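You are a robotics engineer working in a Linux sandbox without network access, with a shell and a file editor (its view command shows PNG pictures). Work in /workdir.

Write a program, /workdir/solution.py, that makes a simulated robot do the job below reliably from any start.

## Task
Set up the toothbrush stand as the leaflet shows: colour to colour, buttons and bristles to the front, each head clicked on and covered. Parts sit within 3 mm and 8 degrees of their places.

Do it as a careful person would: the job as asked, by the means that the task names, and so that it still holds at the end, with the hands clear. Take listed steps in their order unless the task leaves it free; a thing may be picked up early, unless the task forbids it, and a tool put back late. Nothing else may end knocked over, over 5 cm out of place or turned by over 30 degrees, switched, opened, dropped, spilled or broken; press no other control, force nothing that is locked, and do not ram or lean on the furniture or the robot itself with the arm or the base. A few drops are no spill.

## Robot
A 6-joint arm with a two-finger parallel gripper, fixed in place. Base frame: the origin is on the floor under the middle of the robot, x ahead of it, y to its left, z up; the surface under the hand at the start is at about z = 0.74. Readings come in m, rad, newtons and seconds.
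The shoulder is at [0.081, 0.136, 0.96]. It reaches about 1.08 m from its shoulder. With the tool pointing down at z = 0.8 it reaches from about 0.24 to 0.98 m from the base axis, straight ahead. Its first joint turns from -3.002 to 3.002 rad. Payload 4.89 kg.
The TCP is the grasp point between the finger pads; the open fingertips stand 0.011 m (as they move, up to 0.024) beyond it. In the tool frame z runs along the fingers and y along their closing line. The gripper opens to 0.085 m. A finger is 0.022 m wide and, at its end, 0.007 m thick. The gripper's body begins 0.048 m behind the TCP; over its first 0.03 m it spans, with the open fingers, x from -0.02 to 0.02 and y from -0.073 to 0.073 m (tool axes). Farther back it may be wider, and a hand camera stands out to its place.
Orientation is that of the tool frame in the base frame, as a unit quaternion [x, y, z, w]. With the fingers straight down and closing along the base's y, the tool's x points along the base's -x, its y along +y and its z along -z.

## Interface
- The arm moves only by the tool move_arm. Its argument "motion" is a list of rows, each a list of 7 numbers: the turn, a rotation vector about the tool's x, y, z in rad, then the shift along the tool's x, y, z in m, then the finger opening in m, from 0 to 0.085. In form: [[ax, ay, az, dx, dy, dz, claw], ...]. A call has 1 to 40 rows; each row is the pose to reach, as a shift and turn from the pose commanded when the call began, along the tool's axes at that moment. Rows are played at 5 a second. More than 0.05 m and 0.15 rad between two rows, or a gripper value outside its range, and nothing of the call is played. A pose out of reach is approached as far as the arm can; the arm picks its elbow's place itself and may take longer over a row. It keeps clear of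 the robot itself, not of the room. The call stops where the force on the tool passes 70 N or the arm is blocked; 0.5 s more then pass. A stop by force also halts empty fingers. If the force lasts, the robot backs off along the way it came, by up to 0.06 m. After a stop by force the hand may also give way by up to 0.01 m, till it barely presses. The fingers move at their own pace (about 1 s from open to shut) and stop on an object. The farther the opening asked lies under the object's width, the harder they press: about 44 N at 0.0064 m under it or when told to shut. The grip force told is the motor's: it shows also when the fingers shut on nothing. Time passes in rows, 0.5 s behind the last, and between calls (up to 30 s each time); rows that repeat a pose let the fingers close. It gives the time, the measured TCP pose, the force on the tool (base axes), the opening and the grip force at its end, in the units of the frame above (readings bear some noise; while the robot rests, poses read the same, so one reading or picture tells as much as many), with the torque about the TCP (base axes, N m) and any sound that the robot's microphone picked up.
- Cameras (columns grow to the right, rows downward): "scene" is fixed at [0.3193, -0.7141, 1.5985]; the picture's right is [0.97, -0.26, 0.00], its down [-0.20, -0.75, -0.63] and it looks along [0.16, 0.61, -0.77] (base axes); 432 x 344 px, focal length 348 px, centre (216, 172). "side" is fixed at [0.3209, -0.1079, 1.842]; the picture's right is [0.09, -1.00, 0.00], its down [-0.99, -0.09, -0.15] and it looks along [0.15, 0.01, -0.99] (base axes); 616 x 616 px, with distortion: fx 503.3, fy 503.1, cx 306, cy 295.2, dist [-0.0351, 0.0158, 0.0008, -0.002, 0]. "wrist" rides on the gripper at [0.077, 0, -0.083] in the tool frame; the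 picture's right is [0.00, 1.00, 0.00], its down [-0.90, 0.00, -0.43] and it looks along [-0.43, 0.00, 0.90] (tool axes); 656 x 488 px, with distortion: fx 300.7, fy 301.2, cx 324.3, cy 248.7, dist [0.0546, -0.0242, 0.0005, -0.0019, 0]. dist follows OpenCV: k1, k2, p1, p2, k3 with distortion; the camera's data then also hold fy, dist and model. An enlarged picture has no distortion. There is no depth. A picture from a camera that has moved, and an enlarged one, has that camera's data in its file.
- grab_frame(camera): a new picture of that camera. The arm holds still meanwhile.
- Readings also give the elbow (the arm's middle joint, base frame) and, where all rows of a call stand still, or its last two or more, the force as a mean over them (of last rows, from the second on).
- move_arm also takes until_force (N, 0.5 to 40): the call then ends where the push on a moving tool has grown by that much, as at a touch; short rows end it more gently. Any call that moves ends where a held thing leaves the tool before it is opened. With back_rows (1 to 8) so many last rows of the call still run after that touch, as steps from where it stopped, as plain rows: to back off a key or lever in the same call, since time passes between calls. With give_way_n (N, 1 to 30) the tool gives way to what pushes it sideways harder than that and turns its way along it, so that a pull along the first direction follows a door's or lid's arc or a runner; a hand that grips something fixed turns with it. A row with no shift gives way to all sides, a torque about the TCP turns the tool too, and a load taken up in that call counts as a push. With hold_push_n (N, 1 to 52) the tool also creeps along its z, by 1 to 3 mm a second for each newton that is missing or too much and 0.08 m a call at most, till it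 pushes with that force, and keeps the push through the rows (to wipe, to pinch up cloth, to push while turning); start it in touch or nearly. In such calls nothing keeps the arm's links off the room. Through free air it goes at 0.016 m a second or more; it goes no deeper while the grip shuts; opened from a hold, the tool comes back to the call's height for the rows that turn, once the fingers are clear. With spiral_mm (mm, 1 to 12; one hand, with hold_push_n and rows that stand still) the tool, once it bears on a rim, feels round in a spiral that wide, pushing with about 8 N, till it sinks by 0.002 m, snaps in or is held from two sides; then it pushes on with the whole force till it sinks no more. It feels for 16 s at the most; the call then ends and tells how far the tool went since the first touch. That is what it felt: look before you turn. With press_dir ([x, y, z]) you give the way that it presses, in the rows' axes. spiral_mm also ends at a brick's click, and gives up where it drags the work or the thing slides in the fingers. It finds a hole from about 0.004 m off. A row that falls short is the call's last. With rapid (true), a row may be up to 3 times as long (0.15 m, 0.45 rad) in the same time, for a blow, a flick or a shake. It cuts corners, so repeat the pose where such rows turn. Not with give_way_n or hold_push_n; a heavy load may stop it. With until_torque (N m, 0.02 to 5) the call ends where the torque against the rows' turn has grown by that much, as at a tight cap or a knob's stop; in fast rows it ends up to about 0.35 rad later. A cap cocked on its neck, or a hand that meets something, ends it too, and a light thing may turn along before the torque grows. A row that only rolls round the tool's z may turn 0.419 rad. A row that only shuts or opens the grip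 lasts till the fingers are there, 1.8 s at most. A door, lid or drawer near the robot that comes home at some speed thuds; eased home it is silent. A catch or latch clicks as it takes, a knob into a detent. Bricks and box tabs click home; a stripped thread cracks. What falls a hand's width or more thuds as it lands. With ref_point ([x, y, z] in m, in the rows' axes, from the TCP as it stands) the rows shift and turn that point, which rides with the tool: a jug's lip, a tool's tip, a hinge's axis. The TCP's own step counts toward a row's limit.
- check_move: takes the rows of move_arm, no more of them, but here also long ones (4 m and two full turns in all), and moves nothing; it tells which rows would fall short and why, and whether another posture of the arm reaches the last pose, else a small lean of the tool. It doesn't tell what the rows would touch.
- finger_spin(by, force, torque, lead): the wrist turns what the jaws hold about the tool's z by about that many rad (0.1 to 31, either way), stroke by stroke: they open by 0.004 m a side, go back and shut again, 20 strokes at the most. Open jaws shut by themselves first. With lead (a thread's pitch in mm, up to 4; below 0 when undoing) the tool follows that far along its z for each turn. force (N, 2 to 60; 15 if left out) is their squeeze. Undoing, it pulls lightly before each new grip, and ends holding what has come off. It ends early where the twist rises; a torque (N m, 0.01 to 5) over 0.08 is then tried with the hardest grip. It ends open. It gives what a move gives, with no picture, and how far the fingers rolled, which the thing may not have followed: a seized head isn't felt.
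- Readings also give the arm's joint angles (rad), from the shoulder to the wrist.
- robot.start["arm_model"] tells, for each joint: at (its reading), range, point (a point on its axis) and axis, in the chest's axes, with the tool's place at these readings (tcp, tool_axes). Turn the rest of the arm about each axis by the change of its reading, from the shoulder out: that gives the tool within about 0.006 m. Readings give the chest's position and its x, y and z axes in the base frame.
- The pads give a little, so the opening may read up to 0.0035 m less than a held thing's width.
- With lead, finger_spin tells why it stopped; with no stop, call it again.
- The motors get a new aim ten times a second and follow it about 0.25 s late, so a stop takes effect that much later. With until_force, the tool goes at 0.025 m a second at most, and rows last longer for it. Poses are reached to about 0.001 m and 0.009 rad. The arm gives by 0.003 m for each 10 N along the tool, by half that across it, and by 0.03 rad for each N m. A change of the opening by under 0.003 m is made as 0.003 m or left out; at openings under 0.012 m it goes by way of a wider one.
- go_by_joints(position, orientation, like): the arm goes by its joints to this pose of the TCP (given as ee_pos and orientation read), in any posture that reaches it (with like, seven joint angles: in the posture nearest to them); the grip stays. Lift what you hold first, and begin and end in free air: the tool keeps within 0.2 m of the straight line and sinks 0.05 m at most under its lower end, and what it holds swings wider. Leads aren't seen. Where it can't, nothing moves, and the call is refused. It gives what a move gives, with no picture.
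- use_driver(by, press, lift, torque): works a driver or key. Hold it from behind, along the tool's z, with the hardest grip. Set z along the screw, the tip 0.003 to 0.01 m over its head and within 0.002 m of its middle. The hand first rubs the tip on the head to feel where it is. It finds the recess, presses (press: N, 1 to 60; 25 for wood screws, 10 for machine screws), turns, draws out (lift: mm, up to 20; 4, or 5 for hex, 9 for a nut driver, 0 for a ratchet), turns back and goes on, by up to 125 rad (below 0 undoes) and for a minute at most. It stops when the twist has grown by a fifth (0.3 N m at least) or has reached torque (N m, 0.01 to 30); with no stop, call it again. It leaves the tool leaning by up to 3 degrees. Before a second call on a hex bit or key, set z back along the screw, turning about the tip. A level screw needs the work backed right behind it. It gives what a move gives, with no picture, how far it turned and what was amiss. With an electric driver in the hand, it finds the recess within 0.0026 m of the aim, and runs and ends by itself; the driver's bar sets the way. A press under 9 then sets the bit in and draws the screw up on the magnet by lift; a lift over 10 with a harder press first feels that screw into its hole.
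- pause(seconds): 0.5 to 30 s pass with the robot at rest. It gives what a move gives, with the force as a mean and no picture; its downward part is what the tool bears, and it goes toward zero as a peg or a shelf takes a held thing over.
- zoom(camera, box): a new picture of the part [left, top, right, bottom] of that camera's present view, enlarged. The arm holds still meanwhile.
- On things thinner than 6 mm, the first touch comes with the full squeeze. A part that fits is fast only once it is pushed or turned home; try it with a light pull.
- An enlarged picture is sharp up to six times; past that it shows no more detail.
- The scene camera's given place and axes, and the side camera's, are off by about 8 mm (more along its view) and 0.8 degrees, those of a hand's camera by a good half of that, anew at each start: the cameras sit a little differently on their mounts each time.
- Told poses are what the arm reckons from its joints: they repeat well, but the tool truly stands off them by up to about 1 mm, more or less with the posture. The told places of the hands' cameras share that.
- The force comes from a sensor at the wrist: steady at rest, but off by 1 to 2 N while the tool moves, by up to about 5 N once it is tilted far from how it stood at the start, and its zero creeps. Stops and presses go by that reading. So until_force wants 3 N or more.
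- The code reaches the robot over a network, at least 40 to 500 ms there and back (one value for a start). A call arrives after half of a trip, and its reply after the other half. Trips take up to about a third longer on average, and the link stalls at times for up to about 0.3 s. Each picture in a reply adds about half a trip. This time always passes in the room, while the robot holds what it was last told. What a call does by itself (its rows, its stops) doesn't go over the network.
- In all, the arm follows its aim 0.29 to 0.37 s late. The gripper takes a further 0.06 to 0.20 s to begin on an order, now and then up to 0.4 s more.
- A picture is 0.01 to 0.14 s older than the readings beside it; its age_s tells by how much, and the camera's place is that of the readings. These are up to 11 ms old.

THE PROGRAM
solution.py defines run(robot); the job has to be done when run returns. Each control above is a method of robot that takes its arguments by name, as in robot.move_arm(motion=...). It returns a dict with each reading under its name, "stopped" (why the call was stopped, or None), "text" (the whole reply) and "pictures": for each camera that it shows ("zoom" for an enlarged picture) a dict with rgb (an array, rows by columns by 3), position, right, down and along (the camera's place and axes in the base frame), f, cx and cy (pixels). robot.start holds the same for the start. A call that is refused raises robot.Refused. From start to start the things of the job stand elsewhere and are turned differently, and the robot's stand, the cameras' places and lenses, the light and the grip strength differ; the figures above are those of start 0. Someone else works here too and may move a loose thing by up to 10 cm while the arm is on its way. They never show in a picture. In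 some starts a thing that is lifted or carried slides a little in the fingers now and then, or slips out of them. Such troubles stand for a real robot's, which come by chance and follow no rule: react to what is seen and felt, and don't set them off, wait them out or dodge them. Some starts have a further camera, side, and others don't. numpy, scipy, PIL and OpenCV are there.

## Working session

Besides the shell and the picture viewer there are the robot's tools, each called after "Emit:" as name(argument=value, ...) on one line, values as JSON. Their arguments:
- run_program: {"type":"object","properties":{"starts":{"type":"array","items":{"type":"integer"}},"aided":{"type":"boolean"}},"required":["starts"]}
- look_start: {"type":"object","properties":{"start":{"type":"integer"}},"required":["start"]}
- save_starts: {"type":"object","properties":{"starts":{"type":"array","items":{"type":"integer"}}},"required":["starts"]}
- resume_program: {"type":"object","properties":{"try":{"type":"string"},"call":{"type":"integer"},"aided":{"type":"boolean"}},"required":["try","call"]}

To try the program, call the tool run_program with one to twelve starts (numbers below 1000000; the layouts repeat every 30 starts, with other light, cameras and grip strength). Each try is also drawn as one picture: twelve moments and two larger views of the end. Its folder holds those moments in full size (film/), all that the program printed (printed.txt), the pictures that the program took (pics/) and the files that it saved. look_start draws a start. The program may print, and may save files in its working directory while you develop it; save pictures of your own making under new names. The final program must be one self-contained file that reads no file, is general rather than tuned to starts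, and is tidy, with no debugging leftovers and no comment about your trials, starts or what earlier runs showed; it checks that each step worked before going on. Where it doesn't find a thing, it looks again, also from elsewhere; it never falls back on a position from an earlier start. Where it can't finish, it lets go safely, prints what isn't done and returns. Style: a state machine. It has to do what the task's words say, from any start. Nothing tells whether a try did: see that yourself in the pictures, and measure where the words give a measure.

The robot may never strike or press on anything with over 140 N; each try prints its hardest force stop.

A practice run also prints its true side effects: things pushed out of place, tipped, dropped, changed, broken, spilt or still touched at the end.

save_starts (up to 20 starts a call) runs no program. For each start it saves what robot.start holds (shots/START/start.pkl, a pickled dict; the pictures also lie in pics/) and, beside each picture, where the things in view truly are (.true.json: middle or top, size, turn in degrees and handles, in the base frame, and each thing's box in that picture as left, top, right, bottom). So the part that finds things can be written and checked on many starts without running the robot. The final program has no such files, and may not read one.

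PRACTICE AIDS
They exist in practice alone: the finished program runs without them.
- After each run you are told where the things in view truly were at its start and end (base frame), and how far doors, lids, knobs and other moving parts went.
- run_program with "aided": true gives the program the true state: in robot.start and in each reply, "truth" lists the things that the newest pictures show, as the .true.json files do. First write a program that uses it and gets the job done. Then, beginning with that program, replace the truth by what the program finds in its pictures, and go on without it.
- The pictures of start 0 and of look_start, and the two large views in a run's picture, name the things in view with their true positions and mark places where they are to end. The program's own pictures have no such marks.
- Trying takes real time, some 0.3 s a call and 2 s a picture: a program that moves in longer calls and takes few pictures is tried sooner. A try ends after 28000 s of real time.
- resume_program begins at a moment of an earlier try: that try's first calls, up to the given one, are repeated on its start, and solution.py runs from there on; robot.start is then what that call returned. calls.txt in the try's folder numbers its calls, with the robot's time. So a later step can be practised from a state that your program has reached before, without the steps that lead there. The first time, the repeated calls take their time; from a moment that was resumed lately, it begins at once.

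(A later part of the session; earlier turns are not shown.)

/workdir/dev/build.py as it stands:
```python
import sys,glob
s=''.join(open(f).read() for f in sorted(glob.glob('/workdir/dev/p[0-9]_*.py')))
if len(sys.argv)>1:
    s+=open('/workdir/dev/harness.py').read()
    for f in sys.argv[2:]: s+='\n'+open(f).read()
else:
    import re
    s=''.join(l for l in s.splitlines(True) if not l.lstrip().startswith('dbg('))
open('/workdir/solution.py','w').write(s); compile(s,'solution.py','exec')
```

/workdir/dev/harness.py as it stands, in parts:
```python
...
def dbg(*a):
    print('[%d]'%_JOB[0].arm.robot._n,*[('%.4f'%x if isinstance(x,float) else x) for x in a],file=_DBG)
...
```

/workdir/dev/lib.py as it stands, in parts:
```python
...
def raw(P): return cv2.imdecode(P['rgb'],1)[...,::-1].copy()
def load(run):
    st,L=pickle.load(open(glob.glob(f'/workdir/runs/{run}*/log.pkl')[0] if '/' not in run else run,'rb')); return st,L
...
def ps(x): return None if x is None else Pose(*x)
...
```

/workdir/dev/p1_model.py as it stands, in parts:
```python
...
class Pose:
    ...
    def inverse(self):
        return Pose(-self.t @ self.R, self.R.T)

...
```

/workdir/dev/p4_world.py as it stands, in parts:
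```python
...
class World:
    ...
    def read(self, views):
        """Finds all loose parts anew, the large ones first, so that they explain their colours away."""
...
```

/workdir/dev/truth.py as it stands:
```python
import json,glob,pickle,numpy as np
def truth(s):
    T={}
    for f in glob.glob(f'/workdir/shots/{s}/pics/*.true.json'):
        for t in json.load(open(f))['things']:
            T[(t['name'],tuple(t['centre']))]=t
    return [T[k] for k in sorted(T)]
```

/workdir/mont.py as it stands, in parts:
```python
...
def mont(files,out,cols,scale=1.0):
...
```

View /tmp/m.png

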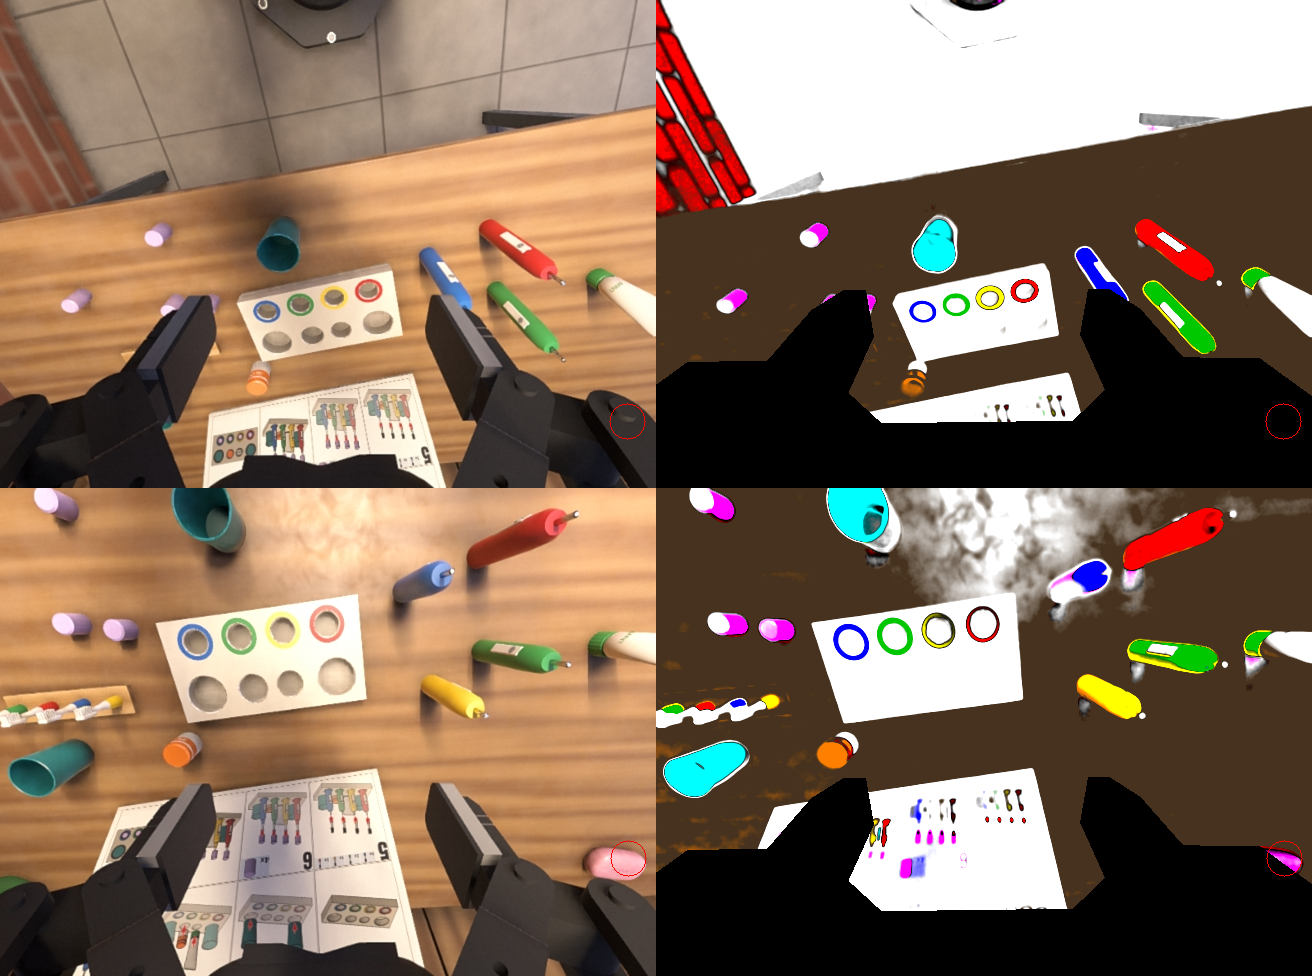

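```bash
cd /workdir && cat > solution.py <<'E'
import numpy as np
def run(robot):
    np.set_printoptions(suppress=True,precision=2,linewidth=200,floatmode='fixed')
    f=open('dbg.txt','w')
    cmd=np.array(robot.start['ee_pos'],float)
    def go(d,n=2,hold=1,tag='',**k):
        nonlocal cmd
        d=np.array(d)/1000; t=d*[-1,1,-1]
        rows=[[0,0,0,*map(float,t*(i+1)/n),0.02] for i in range(n)]; rows+=[rows[-1]]*hold
        r=robot.move_arm(motion=rows,**k); cmd=cmd+d
        print(tag,d*1000,'err',(np.array(r['ee_pos'])-cmd)*1000,np.array(r['orientation'])*1000,file=f)
    go((100,-150,-60),6)
    for i in range(3): go((0,0,10),tag='up'); go((0,0,-10),tag='down')
    for i in range(5): go((0,0,-2),1,tag='step')
    for i in range(2): go((0,0,0),1,tag='still')
    for d in((.3,0,0),(.3,0,0),(-.3,0,0),(-.3,0,0),(0,.3,0),(0,.3,0),(0,-.3,0),(0,-.3,0)): go(d,1,tag='tiny')
    for i in range(3): go((0,0,-5),2,8,tag='longhold')
    for i in range(3): go((0,0,-5),10,0,tag='slow')
    for i in range(3): go((0,0,-5),2,1,tag='uf',until_force=4)
    for i in range(3): go((0,0,-.3),1,1,tag='tinyz')
E
```

```text
(no output)
```

Emit:
run_program(starts=[14])

```text
start 14: the program ran to its end; ended at 56 s after 34 calls; force stops 0; side effects: none; picture: runs/018_start14/film.png
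truly, at the start (base frame, m): toothbrush stand middle [0.727, -0.137, 0.754], turned -90.0 degrees; red toothbrush handle middle [0.551, -0.017, 0.818], turned -76.0 degrees; head cover middle [0.545, -0.278, 0.756], turned -106.0 degrees; yellow toothbrush handle middle [0.701, 0.045, 0.818], turned -102.0 degrees; head cover middle [0.597, -0.361, 0.756], turned 134.0 degrees; green toothbrush handle middle [0.755, 0.22, 0.818], turned -103.0 degrees; head cover middle [0.646, -0.433, 0.756], turned -63.0 degrees; blue toothbrush handle middle [0.603, 0.006, 0.818], turned -86.0 degrees; head cover middle [0.698, -0.496, 0.756], turned 153.0 degrees; rinse cup middle [0.775, 0.054, 0.779], turned -177.0 degrees; toothpaste tube middle [0.669, 0.111, 0.8], turned 126.0 degrees; floss pot middle [0.661, -0.363, 0.764], turned 6.0 degrees; rinse cup middle [0.592, -0.094, 0.779], turned 31.0 degrees; red brush head middle [0.792, -0.434, 0.786], turned -85.0 degrees; yellow brush head middle [0.785, -0.346, 0.786], turned -85.0 degrees; green brush head middle [0.796, -0.478, 0.786], turned -85.0 degrees
truly, at the end (base frame, m): toothbrush stand middle [0.727, -0.137, 0.754], turned -90.0 degrees; red toothbrush handle middle [0.551, -0.017, 0.818], turned -76.0 degrees; head cover middle [0.545, -0.278, 0.756], turned -106.0 degrees; yellow toothbrush handle middle [0.701, 0.045, 0.818], turned -102.0 degrees; head cover middle [0.597, -0.361, 0.756], turned 134.0 degrees; green toothbrush handle middle [0.755, 0.22, 0.818], turned -103.0 degrees; head cover middle [0.646, -0.433, 0.756], turned -63.0 degrees; blue toothbrush handle middle [0.603, 0.006, 0.818], turned -86.0 degrees; head cover middle [0.698, -0.496, 0.756], turned 153.0 degrees; rinse cup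 middle [0.775, 0.054, 0.779], turned -177.0 degrees; toothpaste tube middle [0.669, 0.111, 0.8], turned 126.0 degrees; floss pot middle [0.661, -0.363, 0.764], turned 6.0 degrees; rinse cup middle [0.592, -0.094, 0.779], turned 31.0 degrees; red brush head middle [0.792, -0.434, 0.786], turned -85.0 degrees; yellow brush head middle [0.785, -0.346, 0.786], turned -85.0 degrees; green brush head middle [0.796, -0.478, 0.786], turned -85.0 degrees
```

```bash
cd /workdir && python3 dev/build.py debug; cat runs/018_start14/dbg.txt | tr -s ' '
```

```text
 [ 100.00 -150.00 -60.00] err [-0.10 -0.50 -0.40] [ 0.00 1000.00 1.00 -1.00]
up [ 0.00 0.00 10.00] err [-0.30 -0.00 -0.10] [ 0.00 1000.00 1.00 -1.00]
down [ 0.00 0.00 -10.00] err [-0.40 -0.20 -0.30] [ 0.00 1000.00 1.00 -1.00]
up [ 0.00 0.00 10.00] err [-0.20 -0.20 -0.80] [ 0.00 1000.00 1.00 -1.00]
down [ 0.00 0.00 -10.00] err [ 0.20 -0.50 0.10] [ 0.00 1000.00 1.00 -1.00]
up [ 0.00 0.00 10.00] err [-0.20 -0.50 0.00] [ 0.00 1000.00 1.00 -1.00]
down [ 0.00 0.00 -10.00] err [-0.10 -0.50 0.10] [ 0.00 1000.00 1.00 -1.00]
step [ 0.00 0.00 -2.00] err [-0.10 -0.30 0.00] [ 0.00 1000.00 1.00 -1.00]
step [ 0.00 0.00 -2.00] err [-0.20 -0.40 -0.20] [ 0.00 1000.00 1.00 -1.00]
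step [ 0.00 0.00 -2.00] err [-0.20 -0.20 0.10] [ 0.00 1000.00 1.00 -1.00]
step [ 0.00 0.00 -2.00] err [-0.30 -0.50 -0.10] [ 0.00 1000.00 1.00 -1.00]
step [ 0.00 0.00 -2.00] err [-0.20 -0.50 0.00] [ 0.00 1000.00 1.00 -1.00]
still [0.00 0.00 0.00] err [-0.20 -0.50 0.10] [ 0.00 1000.00 1.00 -1.00]
still [0.00 0.00 0.00] err [-0.20 -0.50 0.00] [ 0.00 1000.00 1.00 -1.00]
tiny [0.30 0.00 0.00] err [-0.50 -0.50 0.00] [ 0.00 1000.00 1.00 -1.00]
tiny [0.30 0.00 0.00] err [-0.80 -0.50 0.00] [ 0.00 1000.00 1.00 -1.00]
tiny [-0.30 0.00 0.00] err [-0.50 -0.50 0.00] [ 0.00 1000.00 1.00 -1.00]
tiny [-0.30 0.00 0.00] err [-0.20 -0.50 0.00] [ 0.00 1000.00 1.00 -1.00]
tiny [0.00 0.30 0.00] err [-0.20 -0.80 0.00] [ 0.00 1000.00 1.00 -1.00]
tiny [0.00 0.30 0.00] err [ 0.30 -0.00 0.00] [ 0.00 1000.00 1.00 -1.00]
tiny [ 0.00 -0.30 0.00] err [0.30 0.30 0.00] [ 0.00 1000.00 1.00 -1.00]
tiny [ 0.00 -0.30 0.00] err [-0.10 -0.40 0.00] [ 0.00 1000.00 1.00 -1.00]
longhold [ 0.00 0.00 -5.00] err [-0.20 -0.30 0.00] [ 0.00 1000.00 1.00 -1.00]
longhold [ 0.00 0.00 -5.00] err [-0.10 -0.40 -0.20] [ 0.00 1000.00 1.00 -1.00]
longhold [ 0.00 0.00 -5.00] err [ 0.00 -0.40 0.40] [ 0.00 1000.00 1.00 -1.00]
slow [ 0.00 0.00 -5.00] err [-0.10 -0.40 -0.20] [ 0.00 1000.00 1.00 -1.00]
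slow [ 0.00 0.00 -5.00] err [-0.20 -0.50 0.00] [ 0.00 1000.00 1.00 -1.00]
slow [ 0.00 0.00 -5.00] err [-0.10 -0.50 0.20] [ 0.00 1000.00 1.00 -1.00]
uf [ 0.00 0.00 -5.00] err [ 0.10 -0.50 0.00] [ 0.00 1000.00 1.00 -1.00]
uf [ 0.00 0.00 -5.00] err [ 0.00 -0.60 0.10] [ 0.00 1000.00 1.00 -1.00]
uf [ 0.00 0.00 -5.00] err [ 0.10 -0.50 0.10] [ 0.00 1000.00 1.00 -1.00]
tinyz [ 0.00 0.00 -0.30] err [ 0.00 -0.50 -0.40] [ 0.00 1000.00 1.00 -1.00]
tinyz [ 0.00 0.00 -0.30] err [ 0.00 -0.50 -0.10] [ 0.00 1000.00 1.00 -1.00]
tinyz [ 0.00 0.00 -0.30] err [ 0.00 -0.50 0.20] [ 0.00 1000.00 1.00 -1.00]
```

```bash
cd /workdir
for r in 016_start14 016_start3 017_start34 017_start36 017_start38; do echo $r; python3 - $r <<'E'
import re,sys
L=open('/workdir/runs/%s/dbg.txt'%sys.argv[1]).read().split('== ')
for b in L:
    if b.startswith('CLICK'):
        print('  ',' '.join('%s%s'%(m[0].split(',')[2].strip(),'*' if 'snap' in m[2] else '') for m in re.findall(r'F \[(.*?)\] w \S+ g (\S+)(.*)',b)),'| g',re.findall(r'g (\S+)',b)[0][:4], re.findall('clicked (\S+)',b))
E
done; grep -h -e 'red handle' -e front runs/017_start34/dbg.txt | grep -v there | head -14 | cut -c1-130;  grep -h -e 'red handle' -e front runs/017_start31/dbg.txt | grep -v there | head -14| cut -c1-130
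```

```text
016_start14
   5.0 9.2 4.5 9.1 14.1 19.3 23.6 17.3* 12.6 6.7 4.3 | g 48.8 ['1.1885']
   5.5 9.3 4.4 10.2 14.2 19.0 24.1 27.8 23.0* 14.5 8.2 6.2 4.4 | g 49.2 ['-0.6585']
   5.0 9.7 4.7 8.9 12.3 17.7 22.3 17.6* 11.6 8.0 4.0 | g 49.1 ['0.2192']
   4.7 8.3 5.9 8.0 12.4 17.4 12.6* 8.5 4.7 | g 49.1 ['1.3154']
016_start3
   6.5 10.7 5.3 10.9 16.0 20.8 26.5 20.0* 12.7 7.5 2.6 | g 48.3 ['0.9611']
   7.1 9.9 5.2 10.2 15.5 21.1 26.9 19.0* 12.1 7.2 4.9 | g 48.3 ['0.3834']
   -1.3 2.9 5.2 9.9 15.4 8.8* 5.2 2.4 | g 48.9 ['1.0208']
   5.5 10.4 5.1 10.5 14.4 20.4 24.4 18.5* 10.7 6.3 4.1 | g 48.5 ['0.8340']
017_start34
   6.2 10.3 4.5 9.5 13.8 18.9 14.1* 7.1 4.8 | g 48.4 ['1.1804']
   6.1 8.8 4.9 8.3 13.5 18.4 23.3 16.9* 10.1 7.8 3.8 | g 48.6 ['0.0354']
   4.8 3.0 5.0 9.4 13.7 8.5* 5.3 3.5 | g 49.5 ['0.2427']
   5.4 3.3 4.0 9.2 13.5 17.7 13.7* 9.2 5.0 3.3 | g 48.6 ['0.9566']
017_start36
   5.4 10.2 5.4 9.6 14.6 20.9 26.3 19.7* 12.7 5.7 5.6 3.6 | g 47.0 ['0.7235']
   6.0 3.6 7.0 11.2 15.7 9.7* 5.8 5.6 | g 47.4 ['1.0814']
   5.3 3.1 6.4 10.6 14.6 8.9* 5.1 | g 46.1 ['1.0864']
   5.9 11.5 5.7 10.8 16.5 21.9 27.7 20.3* 12.5 5.2 5.3 2.9 | g 47.0 ['0.7851']
017_start38
   7.1 3.6 5.3 9.9 16.4 20.4 14.4* 9.9 5.6 | g 48.3 ['1.2063']
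   5.6 9.7 5.1 10.2 15.1 21.8 27.0 19.6* 12.0 7.2 5.0 | g 48.7 ['0.4658']
   5.9 3.5 5.8 10.9 16.3 20.3 14.3* 9.9 5.6 | g 48.8 ['0.3495']
   5.1 9.8 5.0 11.0 15.4 20.8 25.6 19.6* 12.4 7.9 3.4 | g 49.2 ['1.1480']
[173] == INSPECT red handle t 305.4000
[175]    locate red handle moved [-0.4076 -0.5194] at [0.5902 0.1515] yaw 0.0 share 0.6782 137 colour 0.7682
[175]    front -68.2971 0.9073 0.9936
[175]    locate red handle moved [0.0117 0.0092] at [0.5902 0.1515] yaw -68.9 share 0.7143 170 colour 0.7307
[175] == APPROACH red handle t 310.3000
[178]    locate red handle moved [0.2429 0.3706] at [0.5905 0.1519] yaw -72.0 share 0.7184 125 colour 0.7471
[178] == GRASP red handle t 312.4000
[183] == CARRY red handle t 323.4000
[185] == AIM red handle t 328.5000
[186]    held red handle foot [ 0.0016  0.0645 -0.2557] turn [ 0.1114  0.1378 -0.0003] share 0.5917 100
[186] == INSERT red handle t 328.5000
[191] == RELEASE red handle t 337.3000
[193] == VERIFY red handle t 341.0000
[194]    locate red handle moved [0.4036 0.0365] at [ 0.6541 -0.0393] yaw -87.2 share 0.6443 96 colour 0.5254
[140] == INSPECT red handle t 273.3000
[142]    locate red handle moved [ 0.0336 -1.9973] at [0.6959 0.1376] yaw 0.0 share 0.7010 136 colour 0.6437
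[142]    front -87.2965 0.9050 0.9889
[142]    locate red handle moved [0.0001 0.011 ] at [0.6959 0.1376] yaw -86.0 share 0.7013 162 colour 0.6786
[142] == APPROACH red handle t 278.5000
[145]    locate red handle moved [-0.0522  0.2648] at [0.6959 0.1379] yaw -86.6 share 0.7238 131 colour 0.7906
[145] == GRASP red handle t 281.0000
[148] == CARRY red handle t 290.4000
[150] == AIM red handle t 295.8000
[151]    held red handle foot [-0.3267  0.1796 -0.4872] turn [ 0.4122  0.0738 -0.    ] share 0.6400 112
[151] == INSERT red handle t 295.8000
[156] == RELEASE red handle t 305.5000
[158] == VERIFY red handle t 309.5000
[159]    locate red handle moved [-0.598   0.1612] at [ 0.6384 -0.0698] yaw -90.1 share 0.6333 95 colour 0.4434<stdin>:5: SyntaxWarning: invalid escape sequence '\S'
<stdin>:5: SyntaxWarning: invalid escape sequence '\S'
<stdin>:5: SyntaxWarning: invalid escape sequence '\S'
<stdin>:5: SyntaxWarning: invalid escape sequence '\S'
<stdin>:5: SyntaxWarning: invalid escape sequence '\S'
```

```bash
cd /workdir/dev && cat > t2.py <<'E'
from lib import *
ims=[]
for run in ['017_start34','017_start36','017_start38']:
    st,L=load(run); P=[P for P in L if 'verify' in P['tag']]
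    for Q in P[-4:]:
        S=ps(Q['stand']); print(run,[(t['name'][:12],(S.inverse()(t['centre'])*1000).round(1).tolist(),t['tilt'],t['foot_top_z']) for t in Q['truth'] if t['centre'][2]>.9 and np.linalg.norm(np.array(t['centre'][:2])-Q['ee'][:2])<.02])
    ims+=[raw(Q) for Q in P[-2:]]
mont(ims,'/tmp/m.png',3,.6)
E
python3 t2.py; ls ../runs/017_start36/film | head -20; cat ../start0/pics/000_scene.json | head -c 1500
```

```text
017_start34 []
017_start34 [('head cover', [-84.3, -34.7, 201.2], 8, [0.923, 0.96]), ('red brush he', [-84.3, -35.7, 179.2], 0, [0.883, 0.955])]
017_start34 [('head cover', [-28.2, -35.2, 201.2], 6, [0.924, 0.959]), ('yellow brush', [-28.3, -36.2, 179.2], 0, [0.883, 0.955])]
017_start34 [('head cover', [27.9, -35.7, 201.2], 5, [0.924, 0.959]), ('green brush ', [27.8, -36.7, 179.2], 0, [0.883, 0.955])]
017_start36 [('head cover', [-84.3, -34.2, 201.4], 4, [0.924, 0.959]), ('red brush he', [-84.0, -36.2, 179.4], 0, [0.883, 0.955])]
017_start36 [('head cover', [-27.2, -35.3, 202.4], 7, [0.924, 0.96]), ('yellow brush', [-28.1, -36.4, 179.4], 0, [0.883, 0.956])]
017_start36 [('head cover', [27.5, -34.7, 201.4], 7, [0.923, 0.96]), ('green brush ', [27.7, -35.7, 179.4], 1, [0.883, 0.955])]
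017_start36 [('head cover', [84.6, -35.8, 201.4], 6, [0.924, 0.959])]
017_start38 [('head cover', [-83.8, -35.7, 200.7], 7, [0.923, 0.96]), ('red brush he', [-83.9, -36.7, 178.7], 0, [0.883, 0.955])]
017_start38 [('head cover', [-28.6, -35.9, 200.7], 7, [0.923, 0.96]), ('yellow brush', [-27.7, -36.9, 178.7], 0, [0.883, 0.955])]
017_start38 [('head cover', [27.6, -35.1, 200.7], 5, [0.924, 0.959]), ('green brush ', [27.5, -36.1, 178.7], 0, [0.883, 0.955])]
017_start38 [('head cover', [83.7, -35.4, 200.7], 2, [0.924, 0.958])]
00_0s.png
01_28s.png
02_73s.png
03_96s.png
04_122s.png
05_154s.png
06_214s.png
07_269s.png
08_333s.png
09_410s.png
10_540s.png
11_646s.png
{"position": [0.3193, -0.7141, 1.5985], "right": [0.9659, -0.2589, 0.0], "down": [-0.2002, -0.747, -0.6339], "along": [0.1641, 0.6123, -0.7734], "f": 348.3, "cx": 216.0, "cy": 172.0, "age_s": 0.124}
```

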